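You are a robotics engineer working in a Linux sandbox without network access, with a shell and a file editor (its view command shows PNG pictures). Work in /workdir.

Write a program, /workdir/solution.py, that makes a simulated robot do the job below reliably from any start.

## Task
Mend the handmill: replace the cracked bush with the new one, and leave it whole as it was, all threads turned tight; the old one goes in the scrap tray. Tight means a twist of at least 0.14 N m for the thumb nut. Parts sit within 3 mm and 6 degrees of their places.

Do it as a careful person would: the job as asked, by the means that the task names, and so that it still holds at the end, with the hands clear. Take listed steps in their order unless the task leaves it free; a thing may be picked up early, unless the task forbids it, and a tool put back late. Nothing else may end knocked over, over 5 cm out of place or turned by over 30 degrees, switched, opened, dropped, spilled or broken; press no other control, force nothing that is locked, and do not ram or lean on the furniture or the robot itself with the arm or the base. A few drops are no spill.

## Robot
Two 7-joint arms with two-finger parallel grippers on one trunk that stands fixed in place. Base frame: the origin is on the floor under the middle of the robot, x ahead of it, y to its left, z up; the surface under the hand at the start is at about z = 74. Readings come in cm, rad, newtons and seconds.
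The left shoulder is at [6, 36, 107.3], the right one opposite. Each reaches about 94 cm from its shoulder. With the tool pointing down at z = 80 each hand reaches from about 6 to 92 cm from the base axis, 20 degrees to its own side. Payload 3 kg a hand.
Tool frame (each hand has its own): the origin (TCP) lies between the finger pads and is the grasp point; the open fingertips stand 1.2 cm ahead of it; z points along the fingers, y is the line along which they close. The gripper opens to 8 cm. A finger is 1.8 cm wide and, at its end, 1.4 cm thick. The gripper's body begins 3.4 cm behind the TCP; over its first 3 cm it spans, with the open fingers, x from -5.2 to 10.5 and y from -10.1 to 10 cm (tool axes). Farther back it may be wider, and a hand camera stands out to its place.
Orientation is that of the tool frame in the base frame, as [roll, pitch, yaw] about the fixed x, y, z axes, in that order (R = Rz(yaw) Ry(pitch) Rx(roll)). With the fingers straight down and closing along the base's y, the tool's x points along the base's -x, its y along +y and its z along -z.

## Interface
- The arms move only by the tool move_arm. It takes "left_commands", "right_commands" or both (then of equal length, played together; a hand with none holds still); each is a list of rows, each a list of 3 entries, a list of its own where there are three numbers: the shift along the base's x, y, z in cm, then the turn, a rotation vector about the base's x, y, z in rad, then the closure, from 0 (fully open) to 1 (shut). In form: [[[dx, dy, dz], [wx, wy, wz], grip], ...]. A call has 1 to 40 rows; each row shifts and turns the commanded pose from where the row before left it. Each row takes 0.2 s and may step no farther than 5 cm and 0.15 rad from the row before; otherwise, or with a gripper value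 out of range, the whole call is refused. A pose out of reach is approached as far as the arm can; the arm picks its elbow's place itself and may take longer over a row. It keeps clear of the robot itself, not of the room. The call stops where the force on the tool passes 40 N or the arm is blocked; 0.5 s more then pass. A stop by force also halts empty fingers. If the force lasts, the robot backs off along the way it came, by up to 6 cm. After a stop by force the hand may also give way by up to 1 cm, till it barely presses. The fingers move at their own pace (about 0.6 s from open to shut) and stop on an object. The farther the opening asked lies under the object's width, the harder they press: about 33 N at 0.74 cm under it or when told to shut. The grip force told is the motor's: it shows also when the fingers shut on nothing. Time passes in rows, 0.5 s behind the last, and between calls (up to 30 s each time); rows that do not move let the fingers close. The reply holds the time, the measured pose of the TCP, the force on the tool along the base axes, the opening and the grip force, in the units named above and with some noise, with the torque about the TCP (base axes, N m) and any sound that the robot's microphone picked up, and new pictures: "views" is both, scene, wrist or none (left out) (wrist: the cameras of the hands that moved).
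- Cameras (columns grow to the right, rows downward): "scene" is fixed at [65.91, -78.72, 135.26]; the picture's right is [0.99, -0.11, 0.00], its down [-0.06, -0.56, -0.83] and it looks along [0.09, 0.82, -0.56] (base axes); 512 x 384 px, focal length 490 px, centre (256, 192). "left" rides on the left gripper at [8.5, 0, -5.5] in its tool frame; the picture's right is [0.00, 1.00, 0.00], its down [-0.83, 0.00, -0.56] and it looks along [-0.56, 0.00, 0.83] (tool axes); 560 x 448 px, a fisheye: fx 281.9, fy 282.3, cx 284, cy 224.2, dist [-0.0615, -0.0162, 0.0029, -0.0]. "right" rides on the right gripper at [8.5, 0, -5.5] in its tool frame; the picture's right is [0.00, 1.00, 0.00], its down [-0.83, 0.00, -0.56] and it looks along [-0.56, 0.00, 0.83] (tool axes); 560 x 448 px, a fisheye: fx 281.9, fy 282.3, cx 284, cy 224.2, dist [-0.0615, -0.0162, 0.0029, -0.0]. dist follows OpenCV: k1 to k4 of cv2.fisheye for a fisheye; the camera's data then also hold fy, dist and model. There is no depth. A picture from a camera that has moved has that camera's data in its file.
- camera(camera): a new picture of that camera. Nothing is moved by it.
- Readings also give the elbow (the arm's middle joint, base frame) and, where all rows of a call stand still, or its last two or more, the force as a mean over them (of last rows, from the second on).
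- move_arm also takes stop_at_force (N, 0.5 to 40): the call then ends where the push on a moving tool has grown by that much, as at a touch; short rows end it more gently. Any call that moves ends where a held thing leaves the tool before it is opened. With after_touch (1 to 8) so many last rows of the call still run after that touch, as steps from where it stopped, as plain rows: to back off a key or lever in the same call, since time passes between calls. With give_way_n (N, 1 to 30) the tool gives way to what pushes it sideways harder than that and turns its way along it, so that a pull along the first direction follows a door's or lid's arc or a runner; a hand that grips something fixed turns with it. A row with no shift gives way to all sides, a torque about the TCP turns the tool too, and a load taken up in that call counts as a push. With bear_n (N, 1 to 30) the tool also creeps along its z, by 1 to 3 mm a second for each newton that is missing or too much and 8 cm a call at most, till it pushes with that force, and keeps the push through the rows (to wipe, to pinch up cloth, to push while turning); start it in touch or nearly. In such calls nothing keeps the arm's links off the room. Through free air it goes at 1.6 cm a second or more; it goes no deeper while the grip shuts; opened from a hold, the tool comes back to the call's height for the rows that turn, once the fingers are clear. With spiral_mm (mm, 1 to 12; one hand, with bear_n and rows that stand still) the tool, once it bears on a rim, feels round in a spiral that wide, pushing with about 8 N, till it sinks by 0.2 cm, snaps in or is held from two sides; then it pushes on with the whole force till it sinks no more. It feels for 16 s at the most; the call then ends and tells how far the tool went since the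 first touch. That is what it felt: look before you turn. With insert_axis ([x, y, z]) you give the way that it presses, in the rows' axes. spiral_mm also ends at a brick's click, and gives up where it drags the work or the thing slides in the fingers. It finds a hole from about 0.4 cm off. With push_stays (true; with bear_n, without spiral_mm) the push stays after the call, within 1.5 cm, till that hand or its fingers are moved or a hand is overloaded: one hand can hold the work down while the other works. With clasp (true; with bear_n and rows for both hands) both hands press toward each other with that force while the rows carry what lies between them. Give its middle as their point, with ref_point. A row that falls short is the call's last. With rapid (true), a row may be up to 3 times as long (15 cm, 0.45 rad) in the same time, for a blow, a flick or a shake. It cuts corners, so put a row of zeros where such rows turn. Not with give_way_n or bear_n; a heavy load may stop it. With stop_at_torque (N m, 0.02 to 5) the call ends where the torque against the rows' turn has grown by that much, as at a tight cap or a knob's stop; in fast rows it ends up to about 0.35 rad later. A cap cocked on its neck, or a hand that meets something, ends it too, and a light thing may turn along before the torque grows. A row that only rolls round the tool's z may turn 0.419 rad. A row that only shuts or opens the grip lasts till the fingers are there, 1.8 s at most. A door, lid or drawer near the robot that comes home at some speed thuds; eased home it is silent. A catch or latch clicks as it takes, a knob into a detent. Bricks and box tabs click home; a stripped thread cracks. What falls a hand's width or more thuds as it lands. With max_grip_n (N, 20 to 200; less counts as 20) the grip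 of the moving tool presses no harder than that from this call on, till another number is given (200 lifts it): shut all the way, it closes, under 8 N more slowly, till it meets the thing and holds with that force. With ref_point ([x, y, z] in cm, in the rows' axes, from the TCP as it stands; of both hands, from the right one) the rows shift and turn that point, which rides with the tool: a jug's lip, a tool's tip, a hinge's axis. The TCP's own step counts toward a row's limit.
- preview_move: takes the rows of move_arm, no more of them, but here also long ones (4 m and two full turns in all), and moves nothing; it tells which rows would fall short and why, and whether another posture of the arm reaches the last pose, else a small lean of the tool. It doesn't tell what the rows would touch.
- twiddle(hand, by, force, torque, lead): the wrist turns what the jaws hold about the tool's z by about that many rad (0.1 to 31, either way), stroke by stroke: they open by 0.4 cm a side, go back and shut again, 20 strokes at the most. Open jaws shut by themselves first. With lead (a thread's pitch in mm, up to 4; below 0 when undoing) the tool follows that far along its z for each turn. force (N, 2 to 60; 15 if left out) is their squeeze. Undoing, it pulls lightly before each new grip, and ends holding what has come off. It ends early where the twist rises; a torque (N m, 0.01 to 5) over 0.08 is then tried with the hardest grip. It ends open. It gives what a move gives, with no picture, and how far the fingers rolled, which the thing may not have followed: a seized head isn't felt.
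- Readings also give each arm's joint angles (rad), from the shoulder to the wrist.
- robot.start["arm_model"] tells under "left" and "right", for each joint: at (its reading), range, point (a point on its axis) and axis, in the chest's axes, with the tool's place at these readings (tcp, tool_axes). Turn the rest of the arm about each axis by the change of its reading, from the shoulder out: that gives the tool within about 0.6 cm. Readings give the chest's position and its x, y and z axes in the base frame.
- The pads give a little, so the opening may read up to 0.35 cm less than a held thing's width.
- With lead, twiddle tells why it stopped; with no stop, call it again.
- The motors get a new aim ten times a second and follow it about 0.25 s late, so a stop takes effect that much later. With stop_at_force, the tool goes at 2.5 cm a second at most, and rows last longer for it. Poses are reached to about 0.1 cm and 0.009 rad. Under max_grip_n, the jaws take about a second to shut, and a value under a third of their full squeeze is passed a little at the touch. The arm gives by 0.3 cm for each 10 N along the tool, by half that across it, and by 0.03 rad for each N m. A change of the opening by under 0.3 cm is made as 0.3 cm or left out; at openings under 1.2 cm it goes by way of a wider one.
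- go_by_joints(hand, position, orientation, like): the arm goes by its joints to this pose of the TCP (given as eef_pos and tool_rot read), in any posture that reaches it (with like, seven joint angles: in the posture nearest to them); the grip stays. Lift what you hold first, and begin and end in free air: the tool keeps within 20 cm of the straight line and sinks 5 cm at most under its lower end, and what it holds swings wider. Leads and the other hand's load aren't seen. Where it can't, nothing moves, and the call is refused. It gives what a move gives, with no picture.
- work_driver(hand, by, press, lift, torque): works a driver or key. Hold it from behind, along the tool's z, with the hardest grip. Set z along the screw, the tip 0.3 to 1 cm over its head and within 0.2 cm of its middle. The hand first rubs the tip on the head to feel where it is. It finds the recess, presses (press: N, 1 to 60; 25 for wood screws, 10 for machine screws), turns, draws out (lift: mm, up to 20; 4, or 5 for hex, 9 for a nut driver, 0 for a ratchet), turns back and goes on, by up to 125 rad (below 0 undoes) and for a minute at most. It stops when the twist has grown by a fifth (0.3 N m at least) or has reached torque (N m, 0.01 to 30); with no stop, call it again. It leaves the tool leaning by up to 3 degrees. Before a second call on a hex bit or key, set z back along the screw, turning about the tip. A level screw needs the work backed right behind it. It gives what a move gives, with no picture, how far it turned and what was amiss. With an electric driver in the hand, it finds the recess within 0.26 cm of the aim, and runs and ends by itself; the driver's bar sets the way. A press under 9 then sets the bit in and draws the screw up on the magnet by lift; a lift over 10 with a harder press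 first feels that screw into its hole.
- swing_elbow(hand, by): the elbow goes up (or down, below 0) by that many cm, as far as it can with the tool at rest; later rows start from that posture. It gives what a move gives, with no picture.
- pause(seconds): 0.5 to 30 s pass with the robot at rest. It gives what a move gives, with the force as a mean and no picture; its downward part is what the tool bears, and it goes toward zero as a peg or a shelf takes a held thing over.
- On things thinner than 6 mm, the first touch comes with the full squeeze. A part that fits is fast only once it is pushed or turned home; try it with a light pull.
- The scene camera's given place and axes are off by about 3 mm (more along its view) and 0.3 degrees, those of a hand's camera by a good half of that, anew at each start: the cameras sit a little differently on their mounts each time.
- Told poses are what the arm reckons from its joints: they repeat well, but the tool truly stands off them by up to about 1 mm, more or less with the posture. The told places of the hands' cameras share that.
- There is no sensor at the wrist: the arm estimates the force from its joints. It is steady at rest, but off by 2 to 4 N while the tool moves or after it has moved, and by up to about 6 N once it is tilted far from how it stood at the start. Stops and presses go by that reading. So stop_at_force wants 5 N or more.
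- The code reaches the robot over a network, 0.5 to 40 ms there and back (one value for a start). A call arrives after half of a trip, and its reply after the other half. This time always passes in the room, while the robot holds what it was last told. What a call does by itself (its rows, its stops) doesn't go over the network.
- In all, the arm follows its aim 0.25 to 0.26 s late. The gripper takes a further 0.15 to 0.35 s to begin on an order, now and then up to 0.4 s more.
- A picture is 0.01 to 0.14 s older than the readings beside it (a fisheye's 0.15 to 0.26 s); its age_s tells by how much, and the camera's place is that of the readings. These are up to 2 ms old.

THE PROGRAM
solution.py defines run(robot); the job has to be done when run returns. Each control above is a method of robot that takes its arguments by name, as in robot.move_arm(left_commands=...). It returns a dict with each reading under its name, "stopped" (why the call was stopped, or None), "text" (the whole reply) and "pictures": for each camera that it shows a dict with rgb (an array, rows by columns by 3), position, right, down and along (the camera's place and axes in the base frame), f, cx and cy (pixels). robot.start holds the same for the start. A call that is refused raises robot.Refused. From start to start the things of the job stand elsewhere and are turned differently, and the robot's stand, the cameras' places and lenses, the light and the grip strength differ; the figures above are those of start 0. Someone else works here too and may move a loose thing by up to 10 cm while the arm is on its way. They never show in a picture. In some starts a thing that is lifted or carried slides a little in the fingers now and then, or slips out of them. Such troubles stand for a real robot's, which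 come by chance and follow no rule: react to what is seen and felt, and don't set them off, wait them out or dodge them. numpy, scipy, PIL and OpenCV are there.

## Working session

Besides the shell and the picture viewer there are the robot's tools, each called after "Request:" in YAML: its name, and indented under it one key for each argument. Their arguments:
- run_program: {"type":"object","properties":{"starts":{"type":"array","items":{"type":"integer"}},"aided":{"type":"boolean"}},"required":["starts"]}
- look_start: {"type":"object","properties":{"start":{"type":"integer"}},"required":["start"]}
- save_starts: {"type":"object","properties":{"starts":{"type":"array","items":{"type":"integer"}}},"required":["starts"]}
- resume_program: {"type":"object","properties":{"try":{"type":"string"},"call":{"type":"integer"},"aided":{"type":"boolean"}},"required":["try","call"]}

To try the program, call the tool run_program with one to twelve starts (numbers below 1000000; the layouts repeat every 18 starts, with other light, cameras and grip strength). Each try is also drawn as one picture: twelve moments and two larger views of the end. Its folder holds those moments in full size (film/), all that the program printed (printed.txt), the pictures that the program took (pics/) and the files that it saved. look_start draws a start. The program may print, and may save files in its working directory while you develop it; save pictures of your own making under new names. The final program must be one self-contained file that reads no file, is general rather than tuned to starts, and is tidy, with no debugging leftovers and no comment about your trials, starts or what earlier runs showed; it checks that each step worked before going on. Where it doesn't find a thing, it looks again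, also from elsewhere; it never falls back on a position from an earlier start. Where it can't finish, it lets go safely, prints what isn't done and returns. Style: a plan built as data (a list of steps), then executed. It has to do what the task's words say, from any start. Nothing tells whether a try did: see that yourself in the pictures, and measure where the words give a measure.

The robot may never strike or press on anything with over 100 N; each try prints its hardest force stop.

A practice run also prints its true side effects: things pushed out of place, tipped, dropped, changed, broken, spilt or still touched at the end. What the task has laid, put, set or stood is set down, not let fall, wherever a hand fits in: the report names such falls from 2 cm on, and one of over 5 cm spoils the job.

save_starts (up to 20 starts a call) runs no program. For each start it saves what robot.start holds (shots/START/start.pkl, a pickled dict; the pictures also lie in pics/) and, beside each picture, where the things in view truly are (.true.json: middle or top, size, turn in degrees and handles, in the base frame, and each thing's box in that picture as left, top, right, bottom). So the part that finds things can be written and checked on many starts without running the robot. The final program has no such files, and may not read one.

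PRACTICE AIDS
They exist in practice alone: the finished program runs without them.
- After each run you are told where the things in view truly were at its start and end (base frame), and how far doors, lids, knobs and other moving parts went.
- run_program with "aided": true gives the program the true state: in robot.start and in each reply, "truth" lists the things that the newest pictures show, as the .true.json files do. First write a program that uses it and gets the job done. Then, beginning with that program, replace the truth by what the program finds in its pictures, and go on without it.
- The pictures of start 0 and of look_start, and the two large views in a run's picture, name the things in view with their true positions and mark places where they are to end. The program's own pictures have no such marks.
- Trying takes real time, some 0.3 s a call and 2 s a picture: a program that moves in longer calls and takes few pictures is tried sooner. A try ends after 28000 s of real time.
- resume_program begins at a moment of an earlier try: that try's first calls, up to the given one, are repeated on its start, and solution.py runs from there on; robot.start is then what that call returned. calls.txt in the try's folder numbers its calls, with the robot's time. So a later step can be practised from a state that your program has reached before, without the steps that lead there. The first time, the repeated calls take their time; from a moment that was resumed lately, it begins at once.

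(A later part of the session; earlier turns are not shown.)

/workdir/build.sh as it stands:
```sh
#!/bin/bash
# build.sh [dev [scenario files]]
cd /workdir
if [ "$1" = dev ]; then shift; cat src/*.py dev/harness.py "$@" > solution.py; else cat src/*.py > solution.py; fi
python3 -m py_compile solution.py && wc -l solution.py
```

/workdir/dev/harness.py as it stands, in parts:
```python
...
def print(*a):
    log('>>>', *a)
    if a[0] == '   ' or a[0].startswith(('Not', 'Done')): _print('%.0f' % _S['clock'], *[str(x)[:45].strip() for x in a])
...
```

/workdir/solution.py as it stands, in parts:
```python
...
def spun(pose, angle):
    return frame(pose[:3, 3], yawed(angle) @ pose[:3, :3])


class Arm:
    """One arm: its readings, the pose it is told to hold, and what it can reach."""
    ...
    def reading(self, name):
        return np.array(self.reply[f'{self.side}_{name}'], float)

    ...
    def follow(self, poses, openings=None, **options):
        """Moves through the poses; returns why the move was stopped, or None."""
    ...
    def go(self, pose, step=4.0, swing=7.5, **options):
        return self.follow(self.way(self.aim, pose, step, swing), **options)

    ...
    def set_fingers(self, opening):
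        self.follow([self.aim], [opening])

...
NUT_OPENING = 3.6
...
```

Request:
run_program:
  starts: [400,401,402,403,404,405,406,407,408,409,410,411]

```text
start 400: the program ran to its end; ended at 588 s after 233 calls; force stops 0; side effects: none; picture: runs/022_start400/film.png
truly, at the start (base frame, cm): bed stone middle [75.2, -1.4, 79.6], turned -123.0 degrees; new bush middle [74.5, -21.4, 75.8], turned -21.0 degrees; runner stone middle [75.2, -1.4, 84.5], turned 27.0 degrees; thumb nut middle [75.2, -1.4, 84.9], turned -123.0 degrees; cracked bush middle [75.2, -1.4, 80.8], turned -123.0 degrees; scrap tray top [72.9, 22.9, 74.4], turned -124.0 degrees; scrap tray middle [72.9, 22.9, 75.1], turned -124.0 degrees
truly, at the end (base frame, cm): bed stone middle [75.2, -1.4, 79.6], turned -123.0 degrees; new bush middle [75.2, -1.3, 80.8], turned -9.0 degrees; runner stone middle [75.3, -1.3, 84.5], turned 27.0 degrees; thumb nut middle [75.2, -1.4, 84.9], turned -22.0 degrees; cracked bush middle [72.8, 22.8, 76.2], turned -105.0 degrees; scrap tray top [72.9, 22.9, 74.4], turned -124.0 degrees
find the mill, the tray and the new bush
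unscrew the thumb nut
lay the thumb nut aside
lift off the runner
put the cracked bush in the scrap tray
put the new bush on the spindle
put the runner back
put the thumb nut back and turn it tight
take the hands away
Done: the handmill is mended.

start 401: the program ran to its end; ended at 533 s after 207 calls; force stops 0; side effects: none; picture: runs/022_start401/film.png
truly, at the start (base frame, cm): bed stone middle [64.3, 5.2, 79.6], turned -96.0 degrees; new bush middle [80.7, 4.9, 75.8], turned 137.0 degrees; runner stone middle [64.3, 5.2, 84.5], turned 54.0 degrees; thumb nut middle [64.3, 5.2, 84.9], turned -96.0 degrees; cracked bush middle [64.3, 5.2, 80.8], turned -96.0 degrees; scrap tray top [78.0, 24.3, 74.4], turned -78.0 degrees; scrap tray middle [78.0, 24.3, 75.1], turned -78.0 degrees
truly, at the end (base frame, cm): bed stone middle [64.4, 5.2, 79.6], turned -96.0 degrees; new bush middle [64.4, 5.2, 80.8], turned 131.0 degrees; runner stone middle [64.4, 5.2, 84.5], turned 53.0 degrees; thumb nut middle [64.4, 5.2, 84.9], turned -28.0 degrees; cracked bush middle [78.1, 24.4, 76.2], turned -75.0 degrees; scrap tray top [78.0, 24.3, 74.4], turned -78.0 degrees
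find the mill, the tray and the new bush
unscrew the thumb nut
lay the thumb nut aside
lift off the runner
put the cracked bush in the scrap tray
put the new bush on the spindle
put the runner back
put the thumb nut back and turn it tight
take the hands away
Done: the handmill is mended.

start 402: the program ran to its end; ended at 606 s after 235 calls; force stops 0; side effects: none; picture: runs/022_start402/film.png
truly, at the start (base frame, cm): bed stone middle [71.3, -0.1, 79.6], turned -107.0 degrees; new bush middle [74.1, -19.0, 75.8], turned -119.0 degrees; runner stone middle [71.3, -0.1, 84.5], turned 43.0 degrees; thumb nut middle [71.3, -0.1, 84.9], turned -107.0 degrees; cracked bush middle [71.3, -0.1, 80.8], turned -107.0 degrees; scrap tray top [68.9, 23.5, 74.4], turned -61.0 degrees; scrap tray middle [68.9, 23.5, 75.1], turned -61.0 degrees
truly, at the end (base frame, cm): bed stone middle [71.3, -0.2, 79.6], turned -107.0 degrees; new bush middle [71.3, -0.2, 80.8], turned -111.0 degrees; runner stone middle [71.3, -0.1, 84.5], turned 42.0 degrees; thumb nut middle [71.3, -0.2, 84.9], turned -17.0 degrees; cracked bush middle [68.6, 23.6, 76.2], turned -76.0 degrees; scrap tray top [68.9, 23.5, 74.4], turned -61.0 degrees
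find the mill, the tray and the new bush
unscrew the thumb nut
lay the thumb nut aside
lift off the runner
put the cracked bush in the scrap tray
put the new bush on the spindle
    the new bush is not where it was
put the runner back
put the thumb nut back and turn it tight
take the hands away
Done: the handmill is mended.

start 403: the program ran to its end; ended at 643 s after 255 calls; force stops 0; side effects: none; picture: runs/022_start403/film.png
truly, at the start (base frame, cm): bed stone middle [76.7, -5.9, 79.6], turned -126.0 degrees; new bush middle [78.1, -22.3, 75.8], turned 40.0 degrees; runner stone middle [76.7, -5.9, 84.5], turned 24.0 degrees; thumb nut middle [76.7, -5.9, 84.9], turned -126.0 degrees; cracked bush middle [76.7, -5.9, 80.8], turned -126.0 degrees; scrap tray top [90.3, 16.1, 74.4], turned -58.0 degrees
truly, at the end (base frame, cm): bed stone middle [76.6, -5.8, 79.6], turned -126.0 degrees; new bush middle [76.5, -5.8, 80.8], turned 47.0 degrees; runner stone middle [76.7, -5.8, 84.5], turned 25.0 degrees; thumb nut middle [76.6, -5.8, 84.9], turned -38.0 degrees; cracked bush middle [89.2, 17.7, 76.2], turned 116.0 degrees; scrap tray top [90.3, 16.1, 74.4], turned -58.0 degrees
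find the mill, the tray and the new bush
unscrew the thumb nut
lay the thumb nut aside
lift off the runner
put the cracked bush in the scrap tray
put the new bush on the spindle
put the runner back
put the thumb nut back and turn it tight
    the thumb nut is not where it was
take the hands away
Done: the handmill is mended.

start 404: the program ran to its end; ended at 558 s after 225 calls; force stops 0; side effects: none; picture: runs/022_start404/film.png
truly, at the start (base frame, cm): bed stone middle [67.0, -11.9, 79.6], turned -90.0 degrees; new bush middle [80.3, -18.6, 75.8], turned -111.0 degrees; runner stone middle [67.0, -11.9, 84.5], turned 60.0 degrees; thumb nut middle [67.0, -11.9, 84.9], turned -90.0 degrees; cracked bush middle [67.0, -11.9, 80.8], turned -90.0 degrees; scrap tray top [72.2, 6.5, 74.4], turned -114.0 degrees; scrap tray middle [72.2, 6.5, 75.1], turned -114.0 degrees
truly, at the end (base frame, cm): bed stone middle [67.0, -12.0, 79.6], turned -90.0 degrees; new bush middle [67.0, -12.0, 80.8], turned -105.0 degrees; runner stone middle [67.1, -12.0, 84.5], turned 59.0 degrees; thumb nut middle [67.0, -12.0, 84.9], turned -26.0 degrees; cracked bush middle [72.2, 6.4, 76.2], turned -81.0 degrees; scrap tray top [72.2, 6.5, 74.4], turned -114.0 degrees
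find the mill, the tray and the new bush
unscrew the thumb nut
lay the thumb nut aside
lift off the runner
put the cracked bush in the scrap tray
    the cracked bush slipped out of the fingers
put the new bush on the spindle
put the runner back
put the thumb nut back and turn it tight
take the hands away
Done: the handmill is mended.

start 405: the program ran to its end; ended at 557 s after 215 calls; force stops 0; side effects: none; picture: runs/022_start405/film.png
truly, at the start (base frame, cm): bed stone middle [75.6, -11.3, 79.6], turned -111.0 degrees; new bush middle [82.9, -28.3, 75.8], turned -155.0 degrees; runner stone middle [75.6, -11.3, 84.5], turned 39.0 degrees; thumb nut middle [75.6, -11.3, 84.9], turned -111.0 degrees; cracked bush middle [75.6, -11.3, 80.8], turned -111.0 degrees; scrap tray top [80.4, 16.6, 74.4], turned -85.0 degrees; scrap tray middle [80.4, 16.6, 75.1], turned -85.0 degrees
truly, at the end (base frame, cm): bed stone middle [75.6, -11.3, 79.6], turned -111.0 degrees; new bush middle [75.6, -11.4, 80.8], turned -137.0 degrees; runner stone middle [75.7, -11.4, 84.5], turned 38.0 degrees; thumb nut middle [75.6, -11.3, 84.9], turned -60.0 degrees; cracked bush middle [80.6, 16.6, 76.2], turned -95.0 degrees; scrap tray top [80.4, 16.6, 74.4], turned -85.0 degrees
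find the mill, the tray and the new bush
unscrew the thumb nut
lay the thumb nut aside
lift off the runner
put the cracked bush in the scrap tray
put the new bush on the spindle
put the runner back
put the thumb nut back and turn it tight
take the hands away
Done: the handmill is mended.

start 406: the program ran to its end; ended at 569 s after 213 calls; force stops 0; side effects: none; picture: runs/022_start406/film.png
truly, at the start (base frame, cm): bed stone middle [67.8, -0.4, 79.6], turned -119.0 degrees; new bush middle [87.4, 7.0, 75.8], turned 152.0 degrees; runner stone middle [67.8, -0.4, 84.5], turned 31.0 degrees; thumb nut middle [67.8, -0.4, 84.9], turned -119.0 degrees; cracked bush middle [67.8, -0.4, 80.8], turned -119.0 degrees; scrap tray top [71.8, 20.4, 74.4], turned -74.0 degrees; scrap tray middle [71.8, 20.4, 75.1], turned -74.0 degrees
truly, at the end (base frame, cm): bed stone middle [67.7, -0.3, 79.6], turned -118.0 degrees; new bush middle [67.7, -0.3, 80.8], turned 128.0 degrees; runner stone middle [67.7, -0.3, 84.5], turned 31.0 degrees; thumb nut middle [67.7, -0.3, 84.9], turned -17.0 degrees; cracked bush middle [71.7, 20.4, 76.2], turned -102.0 degrees; scrap tray top [71.8, 20.4, 74.4], turned -74.0 degrees
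find the mill, the tray and the new bush
unscrew the thumb nut
lay the thumb nut aside
lift off the runner
put the cracked bush in the scrap tray
put the new bush on the spindle
put the runner back
put the thumb nut back and turn it tight
take the hands away
Done: the handmill is mended.

start 407: the program ran to its end; ended at 548 s after 215 calls; force stops 0; side effects: none; picture: runs/022_start407/film.png
truly, at the start (base frame, cm): bed stone middle [74.6, -5.8, 79.6], turned -79.0 degrees; new bush middle [60.1, -25.6, 75.8], turned 116.0 degrees; runner stone middle [74.6, -5.8, 84.5], turned 71.0 degrees; thumb nut middle [74.6, -5.8, 84.9], turned -79.0 degrees; cracked bush middle [74.6, -5.8, 80.8], turned -79.0 degrees; scrap tray top [79.2, 15.3, 74.4], turned -115.0 degrees; scrap tray middle [79.2, 15.3, 75.1], turned -115.0 degrees
truly, at the end (base frame, cm): bed stone middle [74.4, -5.8, 79.6], turned -80.0 degrees; new bush middle [74.4, -5.8, 80.8], turned 125.0 degrees; runner stone middle [74.5, -5.7, 84.5], turned 71.0 degrees; thumb nut middle [74.4, -5.8, 84.9], turned -14.0 degrees; cracked bush middle [79.3, 15.1, 76.2], turned -65.0 degrees; scrap tray top [79.2, 15.3, 74.4], turned -115.0 degrees
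find the mill, the tray and the new bush
unscrew the thumb nut
lay the thumb nut aside
lift off the runner
put the cracked bush in the scrap tray
put the new bush on the spindle
put the runner back
put the thumb nut back and turn it tight
take the hands away
Done: the handmill is mended.

start 408: the program ran to its end; ended at 568 s after 214 calls; force stops 0; side effects: none; picture: runs/022_start408/film.png
truly, at the start (base frame, cm): bed stone middle [78.0, -6.5, 79.6], turned -117.0 degrees; new bush middle [58.9, -18.6, 75.8], turned 97.0 degrees; runner stone middle [78.0, -6.5, 84.5], turned 33.0 degrees; thumb nut middle [78.0, -6.5, 84.9], turned -117.0 degrees; cracked bush middle [78.0, -6.5, 80.8], turned -117.0 degrees; scrap tray top [87.7, 15.3, 74.4], turned -74.0 degrees
truly, at the end (base frame, cm): bed stone middle [77.8, -6.5, 79.6], turned -117.0 degrees; new bush middle [77.8, -6.5, 80.8], turned 104.0 degrees; runner stone middle [77.9, -6.4, 84.5], turned 33.0 degrees; thumb nut middle [77.8, -6.5, 84.9], turned -22.0 degrees; cracked bush middle [87.4, 17.0, 76.2], turned -98.0 degrees; scrap tray top [87.7, 15.3, 74.4], turned -74.0 degrees
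find the mill, the tray and the new bush
unscrew the thumb nut
lay the thumb nut aside
lift off the runner
put the cracked bush in the scrap tray
put the new bush on the spindle
put the runner back
put the thumb nut back and turn it tight
take the hands away
Done: the handmill is mended.

start 409: the program ran to its end; ended at 531 s after 201 calls; force stops 0; side effects: none; picture: runs/022_start409/film.png
truly, at the start (base frame, cm): bed stone middle [72.3, -15.6, 79.6], turned -83.0 degrees; new bush middle [63.9, -35.0, 75.8], turned 105.0 degrees; runner stone middle [72.3, -15.6, 84.5], turned 67.0 degrees; thumb nut middle [72.3, -15.6, 84.9], turned -83.0 degrees; cracked bush middle [72.3, -15.6, 80.8], turned -83.0 degrees; scrap tray top [81.3, 6.8, 74.4], turned -103.0 degrees; scrap tray middle [81.3, 6.8, 75.1], turned -103.0 degrees
truly, at the end (base frame, cm): bed stone middle [72.3, -15.6, 79.6], turned -83.0 degrees; new bush middle [72.3, -15.6, 80.8], turned 129.0 degrees; runner stone middle [72.3, -15.5, 84.5], turned 66.0 degrees; thumb nut middle [72.3, -15.6, 84.9], turned -37.0 degrees; cracked bush middle [81.1, 4.8, 76.2], turned 125.0 degrees; scrap tray top [81.3, 6.8, 74.4], turned -103.0 degrees
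find the mill, the tray and the new bush
unscrew the thumb nut
lay the thumb nut aside
lift off the runner
put the cracked bush in the scrap tray
put the new bush on the spindle
put the runner back
put the thumb nut back and turn it tight
take the hands away
Done: the handmill is mended.

start 410: the program ran to its end; ended at 524 s after 204 calls; force stops 0; side effects: none; picture: runs/022_start410/film.png
truly, at the start (base frame, cm): bed stone middle [75.9, -8.8, 79.6], turned -76.0 degrees; new bush middle [85.8, -30.1, 75.8], turned 127.0 degrees; runner stone middle [75.9, -8.8, 84.5], turned 74.0 degrees; thumb nut middle [75.9, -8.8, 84.9], turned -76.0 degrees; cracked bush middle [75.9, -8.8, 80.8], turned -76.0 degrees; scrap tray top [69.3, 19.9, 74.4], turned -106.0 degrees; scrap tray middle [69.3, 19.9, 75.1], turned -106.0 degrees
truly, at the end (base frame, cm): bed stone middle [76.0, -8.8, 79.6], turned -76.0 degrees; new bush middle [75.9, -8.8, 80.8], turned 133.0 degrees; runner stone middle [76.0, -8.7, 84.5], turned 74.0 degrees; thumb nut middle [76.0, -8.8, 84.9], turned -17.0 degrees; cracked bush middle [68.9, 17.7, 76.2], turned 100.0 degrees; scrap tray top [69.3, 19.9, 74.4], turned -106.0 degrees
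find the mill, the tray and the new bush
unscrew the thumb nut
lay the thumb nut aside
lift off the runner
put the cracked bush in the scrap tray
put the new bush on the spindle
put the runner back
put the thumb nut back and turn it tight
take the hands away
Done: the handmill is mended.

start 411: the program ran to its end; ended at 661 s after 234 calls; force stops 0; side effects: none; picture: runs/022_start411/film.png
truly, at the start (base frame, cm): bed stone middle [82.9, -12.2, 79.6], turned -123.0 degrees; new bush middle [60.0, -13.4, 75.8], turned 45.0 degrees; runner stone middle [82.9, -12.2, 84.5], turned 27.0 degrees; thumb nut middle [82.9, -12.2, 84.9], turned -123.0 degrees; cracked bush middle [82.9, -12.2, 80.8], turned -123.0 degrees; scrap tray top [71.8, 14.1, 74.4], turned -85.0 degrees; scrap tray middle [71.8, 14.1, 75.1], turned -85.0 degrees
truly, at the end (base frame, cm): bed stone middle [82.9, -12.2, 79.6], turned -123.0 degrees; new bush middle [82.9, -12.3, 80.8], turned 38.0 degrees; runner stone middle [82.9, -12.2, 84.5], turned 28.0 degrees; thumb nut middle [82.9, -12.2, 84.9], turned -31.0 degrees; cracked bush middle [72.2, 12.2, 76.2], turned -100.0 degrees; scrap tray top [71.8, 14.1, 74.4], turned -85.0 degrees
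find the mill, the tray and the new bush
unscrew the thumb nut
lay the thumb nut aside
lift off the runner
put the cracked bush in the scrap tray
put the new bush on the spindle
put the runner back
put the thumb nut back and turn it tight
take the hands away
Done: the handmill is mended.
```

View /workdir/runs/022_start404/film.png

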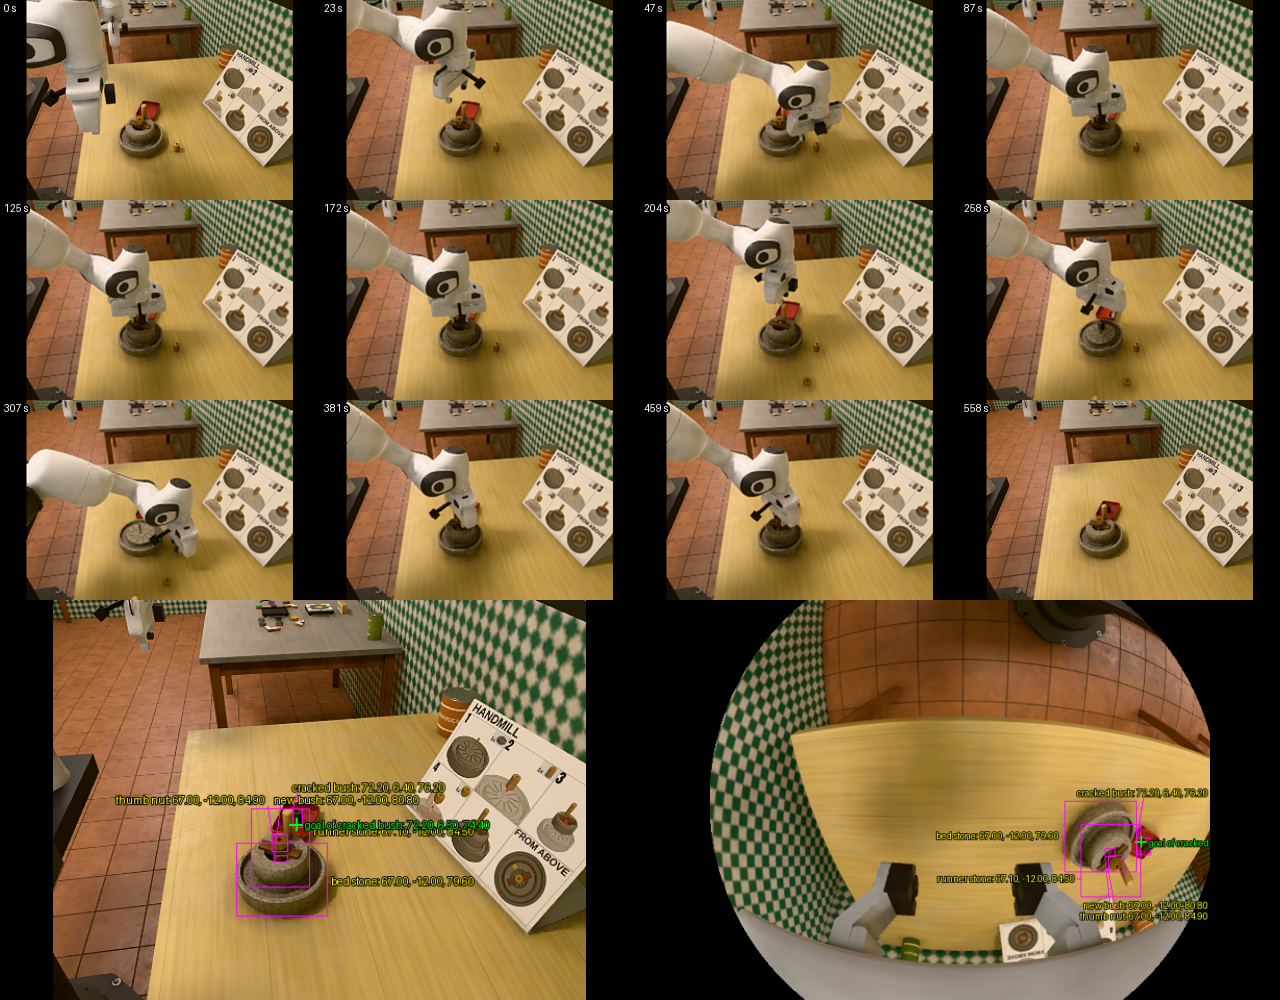

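```bash
cd /workdir && ls runs/022_start404 runs/022_start404/pics runs/022_start404/film && sed -n 95,150p runs/022_start404/calls.txt | cut -c1-220
```

```text
runs/022_start404:
calls.txt
film
film.png
pics
printed.txt
solution.py

runs/022_start404/film:
00_0s.png
01_23s.png
02_47s.png
03_87s.png
04_125s.png
05_172s.png
06_204s.png
07_258s.png
08_307s.png
09_381s.png
10_459s.png
11_558s.png

runs/022_start404/pics:
000_left.json
000_left.png
000_right.json
000_right.png
000_scene.json
000_scene.png
003_left.json
003_left.png
008_right.json
008_right.png
011_right.json
011_right.png
014_right.json
014_right.png
017_right.json
017_right.png
020_right.json
020_right.png
023_right.json
023_right.png
028_right.json
028_right.png
059_right.json
059_right.png
066_right.json
066_right.png
071_right.json
071_right.png
083_right.json
083_right.png
089_right.json
089_right.png
094_right.json
094_right.png
105_right.json
105_right.png
107_right.json
107_right.png
110_right.json
110_right.png
112_right.json
112_right.png
117_right.json
117_right.png
125_right.json
125_right.png
132_right.json
132_right.png
135_right.json
135_right.png
137_right.json
137_right.png
146_right.json
146_right.png
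151_right.json
151_right.png
155_right.json
155_right.png
159_right.json
159_right.png
169_right.json
169_right.png
174_right.json
174_right.png
177_right.json
177_right.png
182_right.json
182_right.png
184_right.json
184_right.png
192_right.json
192_right.png
196_right.json
196_right.png
200_right.json
200_right.png
204_right.json
204_right.png
261_right.json
261_right.png
95 282.0 s move_arm
96 283.5 s move_arm
97 283.5 s preview_move
98 286.5 s move_arm
99 287.4 s move_arm
100 288.4 s move_arm
101 289.9 s move_arm
102 292.2 s move_arm
103 293.3 s move_arm
104 294.8 s move_arm
105 295.7 s move_arm
106 296.8 s preview_move
107 299.7 s move_arm
108 300.6 s move_arm
109 301.6 s move_arm
110 302.5 s move_arm
111 303.2 s move_arm
112 304.1 s move_arm
113 306.6 s move_arm
114 307.3 s move_arm
115 308.4 s move_arm
116 308.4 s preview_move
117 311.4 s move_arm
118 312.3 s move_arm
119 313.3 s move_arm
120 314.4 s move_arm
121 315.1 s move_arm
122 321.2 s move_arm
123 322.1 s move_arm
124 323.1 s move_arm
125 324.6 s move_arm
126 325.5 s move_arm
127 325.8 s preview_move
128 328.8 s move_arm
129 330.0 s move_arm
130 330.9 s move_arm
131 331.6 s move_arm
132 332.5 s move_arm
133 335.0 s move_arm
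134 335.7 s move_arm
135 336.4 s move_arm
136 337.5 s move_arm
137 337.6 s preview_move
138 342.1 s move_arm
139 343.1 s move_arm
140 344.0 s move_arm
141 346.5 s move_arm
142 347.2 s move_arm
143 350.3 s move_arm
144 351.2 s move_arm
145 353.2 s move_arm
146 354.7 s move_arm
147 355.6 s move_arm
148 356.5 s preview_move
149 359.3 s move_arm
150 360.4 s move_arm
```

```bash
cd /workdir && cp solution.py tmp/final_022.py && for s in 409 405 411; do echo == $s; tail -22 runs/022_start$s/calls.txt | awk '{printf "%s:%s:%s  ", $1,$2,$4}'; echo; done; cat dev/harness.py | head -80
```

```text
== 409
180:505.1:move_arm  181:506.0:move_arm  182:507.0:move_arm  183:507.9:move_arm  184:508.8:move_arm  185:509.8:move_arm  186:511.4:move_arm  187:513.8:move_arm  188:514.5:move_arm  189:515.4:move_arm  190:516.4:move_arm  191:517.3:move_arm  192:518.2:move_arm  193:519.1:move_arm  194:520.1:move_arm  195:521.0:move_arm  196:522.0:move_arm  197:522.9:move_arm  198:524.4:move_arm  199:525.4:move_arm  200:526.9:move_arm  201:530.7:move_arm  
== 405
194:531.5:move_arm  195:532.4:move_arm  196:533.3:move_arm  197:534.3:move_arm  198:535.2:move_arm  199:536.1:move_arm  200:537.6:move_arm  201:539.9:move_arm  202:540.6:move_arm  203:541.6:move_arm  204:542.5:move_arm  205:543.4:move_arm  206:544.4:move_arm  207:545.5:move_arm  208:546.4:move_arm  209:547.3:move_arm  210:548.3:move_arm  211:549.2:move_arm  212:550.7:move_arm  213:551.7:move_arm  214:553.3:move_arm  215:557.3:move_arm  
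== 411
213:635.2:move_arm  214:636.1:move_arm  215:637.0:move_arm  216:637.9:move_arm  217:638.8:move_arm  218:639.7:move_arm  219:641.3:move_arm  220:643.6:move_arm  221:644.4:move_arm  222:645.2:move_arm  223:646.2:move_arm  224:647.1:move_arm  225:648.0:move_arm  226:648.9:move_arm  227:649.8:move_arm  228:650.7:move_arm  229:651.6:move_arm  230:652.7:move_arm  231:654.2:move_arm  232:655.1:move_arm  233:656.7:move_arm  234:661.0:move_arm  


# ======================= dev harness =======================
import time, pickle, traceback
np.set_printoptions(precision=2, suppress=True, linewidth=220)
_LOG = open('log.txt', 'w'); _S = dict(clock=0.0, truth={}, n=0); _REC = []
_NAMES = {'bed': 'bed stone', 'runner': 'runner stone', 'tray': 'scrap tray'}
_print = print
def log(*a): _print('%6.1f' % _S['clock'], '#%d' % _S['n'], *a, file=_LOG, flush=True)
def print(*a):
    log('>>>', *a)
    if a[0] == '   ' or a[0].startswith(('Not', 'Done')): _print('%.0f' % _S['clock'], *[str(x)[:45].strip() for x in a])
def _note(r):
    t = r.get('truth')
    if r.get('pictures'):
        _S['fresh'] = set()
        for x in t or []:
            if 'centre' in x: _S['truth'][x['name']] = x; _S['fresh'].add(x['name'])
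    if 'clock' in r: _S['clock'] = r['clock']
class _Robot:
    def __init__(s, r): s._r = r; s.start = r.start; s.Refused = r.Refused; _note(r.start)
    def __getattr__(s, k):
        def call(**kw):
            r = getattr(s._r, k)(**kw); _S['n'] += 1; _note(r)
            if k == 'move_arm':
                h = 'left' if 'left_commands' in kw else 'right'
                extra = [x for x in r['text'].split('\n') if not x.startswith(('left_', 'right_', 'clock', 'chest', 'pictures')) and 'joints allow' not in x and x != r['stopped']]
                log('     mv', h[0], len(kw[h + '_commands']), {a: b for a, b in kw.items() if 'comm' not in a} or '', r[h + '_eef_pos'], 'F', r[h + '_wrist_force'], 'Tz', r[h + '_ft_torque'][2], 'gap', r[h + '_finger_gap'], (r['stopped'] or '')[:100], extra or '')
            if k == 'go_by_joints': log('UNWIND', kw['hand'], r[kw['hand'] + '_joint angles'], r[kw['hand'] + '_eef_pos'], r['stopped'])
            if k == 'preview_move' and 'every' not in r['text']: log('     preview', r['text'][:160])
            return r
        return call
def _vs(name, pose):
    t = _S['truth'].get(_NAMES.get(name, name))
    if t is None or pose is None: return ''
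    c = apply(pose, [0, 0, {'bed': 5.6, 'tray': 1.1, 'runner': 5.45}.get(name, SHAPES[name].height / 2)])
    return 'est %s lean %.1f yaw %.0f | err %s tilt %s yaw %s%s' % (c, lean(pose), heading(pose[:3, 0]), c - t['centre'], t['tilt'], t['yaw'], '' if t['name'] in _S['fresh'] else ' (stale)')
def _tool(t): return '%s yaw %.0f slant %.0f%s' % (t[:3, 3], wrap(heading(t[:3, 1]) - 90), angle_between(t[:3, 2], -UP), ' camdown' if t[2, 0] < -0.02 else '')
def _hook(cls, name, tell):
    f = getattr(cls, name); static = isinstance(cls.__dict__[name], staticmethod)
    def g(*a, **k):
        t0 = time.process_time(); r = f(*a, **k); dt = time.process_time() - t0
        m = tell(r, *a, **k)
        if m is not None: log(name, m, '(%.1fs)' % dt if dt > 1 else '')
        return r
    setattr(cls, name, staticmethod(g) if static else g)
_bf = best_fit
def best_fit(*a, **k):
    r = _bf(*a, **k); _S['share'] = r[1]; return r
_look = Arm.look
def _look2(s):
    v = _look(s); v.n = _S['n']
    _REC.append(dict(n=_S['n'], side=s.side, mount=s.mount.copy(), tool=s.pose, gap=s.gap, poses=dict(_J[0].scene.poses), missing=set(_J[0].scene.missing), load=_J[0].load and (_J[0].load.name, _J[0].load.pose), truth={k: _S['truth'][k] for k in _S['fresh']}))
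    return v
Arm.look = _look2
_J = []; _init = Job.__init__
def _init2(s, r): _init(s, r); _J.append(s)
Job.__init__ = _init2
_hook(Scene, 'measure', lambda r, s, n, *a: '%s q%.2f %s' % (n, r[1], _vs(n, r[0])))
_hook(Scene, 'identify', lambda r, s, n, p, v: '%s at %s q%.2f %s' % (n, p, r[1], _vs(n, r[0])))
_hook(Scene, 'spots', lambda r, s, v, n, near: '%s %s' % (n, [p.round(0).tolist() for p in r]))
_hook(Scene, 'find_bed', lambda r, *a: _vs('bed', r)); _hook(Scene, 'find_tray', lambda r, *a: _vs('tray', r))
_hook(Scene, 'turn_runner', lambda r, *a: 'q%.2f %s' % (r[1], _vs('runner', r[0])))
_hook(Job, 'measure_bed', lambda r, s, a: '%s %s %d views %s' % (a.side, a.mount, len(r or []), _vs('bed', s.scene.poses['bed'])))
_hook(Job, 'measure_load', lambda r, s: '%s q%.2f inhand %s %s' % (s.load.name, _S['share'], s.load.pose[:3, 3], _vs(s.load.name, s.load.arm.pose @ s.load.pose)))
_hook(Job, 'slow_stroke', lambda r, a, m, o: '%s %s mean %.2f force %s' % (r[0], r[1], r[1].mean(), a.reading('finger_force')))
_hook(Scene, 'is_credible', lambda r, *a: None if r else 'NO'); _hook(Job, 'nut_height', lambda r, s, a: '%.2f q%.2f %s' % (r, _S['share'], _vs('thumb nut', s.scene.poses['thumb nut'])))
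_hook(Job, 'choose', lambda r, s, o: str(r and (r.arm.side, _tool(r.poses[1]) + ' cost %.0f' % r.cost)))
_pd = Job.put_down
def _pd2(s, g, t):
    log('put_down', s.load.name, g, t[:3, 3], 'lean %.0f' % lean(t)); return _pd(s, g, t)
Job.put_down = _pd2
_hook(Planner, 'route', lambda r, s, a, g, l=None: '%s to %s top %.1f q %s' % (a.side, _tool(g), max(p[2, 3] for p in r), a.reading('joint angles')[:3]))
_run = run
def run(robot):
    try: (globals().get('scenario') or _run)(_Robot(robot))
    except Exception: log(traceback.format_exc()); _print(traceback.format_exc()[-600:])
    finally:
        sc = _J[0].scene
        pickle.dump(dict(rec=_REC, room=sc.room.astype(np.float16), fence=sc.fence.astype(np.float16)), open('rec.pkl', 'wb')); _LOG.close()
```

View /workdir/runs/022_start403/film.png

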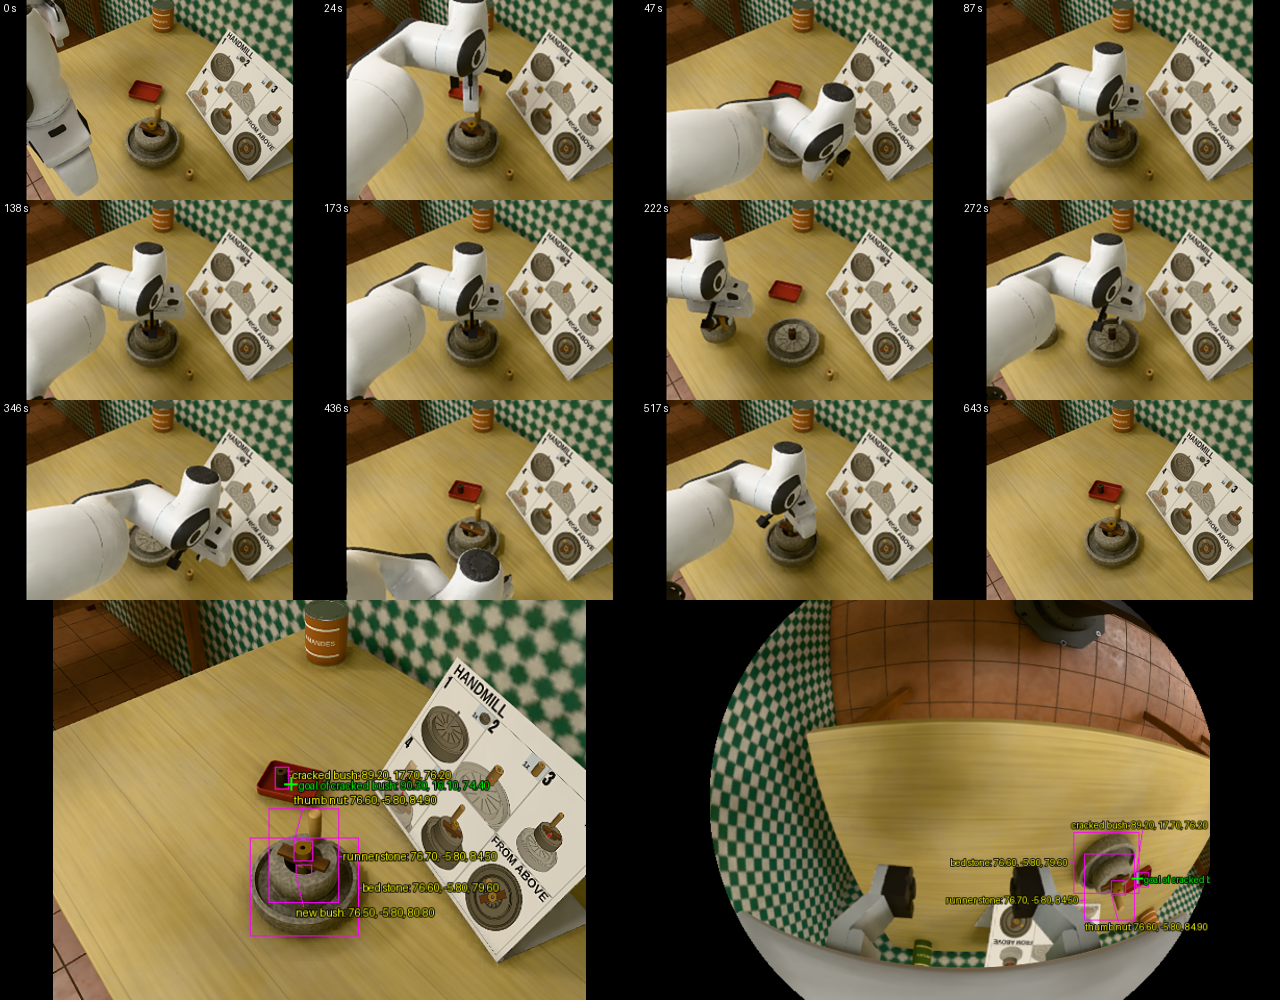

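```bash
cd /workdir && cat > dev/undo.py <<'EOF'


def run(robot):
    side = min(('left', 'right'), key=lambda s: robot.start[s + '_eef_pos'][2])
    arm = Arm(robot, side); arm.opening = NUT_OPENING
    start = arm.aim
    angles = [2, 4, 6, 8, 10, 13, 16, 19, 22, 26, 30, 35, 40]
    idle = []
    for a in angles:
        arm.go(spun(start, a)); idle.append(arm.reading('ft_torque')[2])
    arm.go(start); arm.set_fingers(0.0); arm.follow([arm.aim] * 3)
    out = []
    for a, i in zip(angles, idle):
        arm.go(spun(start, a), views='wrist')
        nut = [t for t in arm.reply.get('truth', []) if t['name'] == 'thumb nut' and 'yaw' in t]
        out.append((a, round(float(arm.reading('ft_torque')[2] - i), 2), nut[0]['yaw'] if nut else None, arm.gap))
    print(side, out)
EOF
cat src/*.py dev/undo.py > solution.py; python3 -m py_compile solution.py && echo ok
```

```text
ok
```

Request:
resume_program:
  try: "022_start409"
  call: 196
  aided: true

```text
start 409: the program ran to its end; ended at 545 s after 29 calls; force stops 0; side effects: quern nut is still touched; picture: runs/023_start409/film.png
truly, at the start (base frame, cm): bed stone middle [72.3, -15.6, 79.6], turned -83.0 degrees; new bush middle [63.9, -35.0, 75.8], turned 105.0 degrees; runner stone middle [72.3, -15.6, 84.5], turned 67.0 degrees; thumb nut middle [72.3, -15.6, 84.9], turned -83.0 degrees; cracked bush middle [72.3, -15.6, 80.8], turned -83.0 degrees; scrap tray top [81.3, 6.8, 74.4], turned -103.0 degrees; scrap tray middle [81.3, 6.8, 75.1], turned -103.0 degrees
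truly, at the end (base frame, cm): bed stone middle [72.3, -15.6, 79.6], turned -83.0 degrees; new bush middle [72.3, -15.6, 80.8], turned 129.0 degrees; runner stone middle [72.3, -15.5, 84.5], turned 66.0 degrees; thumb nut middle [72.3, -15.6, 85.0], turned 2.0 degrees; cracked bush middle [81.1, 4.8, 76.2], turned 125.0 degrees; scrap tray top [81.3, 6.8, 74.4], turned -103.0 degrees; scrap tray middle [81.3, 6.8, 75.1], turned -103.0 degrees; leaflet middle [114.6, -10.1, 87.3], turned -92.0 degrees
right [(2, -0.34, -35.0, 2.77), (4, -0.32, -34.0, 2.77), (6, -0.37, -32.0, 2.77), (8, -0.28, -30.0, 2.77), (10, -0.21, -28.0, 2.77), (13, -0.07, -25.0, 2.77), (16, -0.04, -22.0, 2.77), (19, 0.0, -19.0, 2.77), (22, -0.08, -16.0, 2.77), (26, -0.08, -12.0, 2.77), (30, -0.02, -8.0, 2.77), (35, -0.03, -3.0, 2.77), (40, 0.09, 2.0, 2.77)]
```

Request:
resume_program:
  try: "022_start405"
  call: 210
  aided: true

```text
start 405: the program ran to its end; ended at 571 s after 29 calls; force stops 0; side effects: quern nut is still touched; picture: runs/024_start405/film.png
truly, at the start (base frame, cm): bed stone middle [75.6, -11.3, 79.6], turned -111.0 degrees; new bush middle [82.9, -28.3, 75.8], turned -155.0 degrees; runner stone middle [75.6, -11.3, 84.5], turned 39.0 degrees; thumb nut middle [75.6, -11.3, 84.9], turned -111.0 degrees; cracked bush middle [75.6, -11.3, 80.8], turned -111.0 degrees; scrap tray top [80.4, 16.6, 74.4], turned -85.0 degrees; scrap tray middle [80.4, 16.6, 75.1], turned -85.0 degrees
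truly, at the end (base frame, cm): bed stone middle [75.6, -11.3, 79.6], turned -111.0 degrees; new bush middle [75.6, -11.4, 80.8], turned -137.0 degrees; runner stone middle [75.7, -11.4, 84.5], turned 38.0 degrees; thumb nut middle [75.6, -11.3, 85.0], turned -26.0 degrees; cracked bush middle [80.6, 16.6, 76.2], turned -95.0 degrees; scrap tray top [80.4, 16.6, 74.4], turned -85.0 degrees; leaflet middle [101.7, -15.3, 87.3], turned -97.0 degrees; scrap tray middle [80.4, 16.6, 75.1], turned -85.0 degrees
right [(2, -0.05, -60.0, 2.77), (4, 0.04, -60.0, 2.76), (6, -0.25, -60.0, 2.76), (8, -0.14, -58.0, 2.76), (10, -0.28, -56.0, 2.76), (13, -0.27, -54.0, 2.76), (16, -0.29, -51.0, 2.76), (19, -0.13, -47.0, 2.76), (22, -0.11, -44.0, 2.76), (26, 0.08, -40.0, 2.76), (30, -0.12, -36.0, 2.76), (35, 0.2, -31.0, 2.76), (40, 0.1, -26.0, 2.76)]
```

Request:
resume_program:
  try: "022_start411"
  call: 229
  aided: true

```text
start 411: the program ran to its end; ended at 674 s after 29 calls; force stops 0; side effects: quern nut is still touched; picture: runs/025_start411/film.png
truly, at the start (base frame, cm): bed stone middle [82.9, -12.2, 79.6], turned -123.0 degrees; new bush middle [60.0, -13.4, 75.8], turned 45.0 degrees; runner stone middle [82.9, -12.2, 84.5], turned 27.0 degrees; thumb nut middle [82.9, -12.2, 84.9], turned -123.0 degrees; cracked bush middle [82.9, -12.2, 80.8], turned -123.0 degrees; scrap tray top [71.8, 14.1, 74.4], turned -85.0 degrees; scrap tray middle [71.8, 14.1, 75.1], turned -85.0 degrees
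truly, at the end (base frame, cm): bed stone middle [82.9, -12.2, 79.6], turned -123.0 degrees; new bush middle [82.9, -12.3, 80.8], turned 38.0 degrees; runner stone middle [82.9, -12.1, 84.5], turned 28.0 degrees; thumb nut middle [82.9, -12.2, 85.0], turned 9.0 degrees; cracked bush middle [72.2, 12.2, 76.2], turned -100.0 degrees; scrap tray top [71.8, 14.1, 74.4], turned -85.0 degrees; leaflet middle [111.0, -8.6, 87.3], turned -89.0 degrees; scrap tray middle [71.8, 14.1, 75.1], turned -85.0 degrees
right [(2, -0.29, -29.0, 2.84), (4, -0.19, -27.0, 2.84), (6, -0.23, -25.0, 2.84), (8, -0.16, -23.0, 2.84), (10, -0.25, -21.0, 2.84), (13, -0.16, -18.0, 2.84), (16, -0.09, -15.0, 2.84), (19, -0.06, -12.0, 2.84), (22, -0.02, -9.0, 2.84), (26, 0.04, -5.0, 2.84), (30, 0.18, -1.0, 2.84), (35, 0.08, 4.0, 2.84), (40, -0.03, 9.0, 2.84)]
```

```bash
cd /workdir && ./build.sh && md5sum solution.py
```

```text
1791 solution.py
f9ca11a0115dd5623aff7a3190c86d6b  solution.py
```

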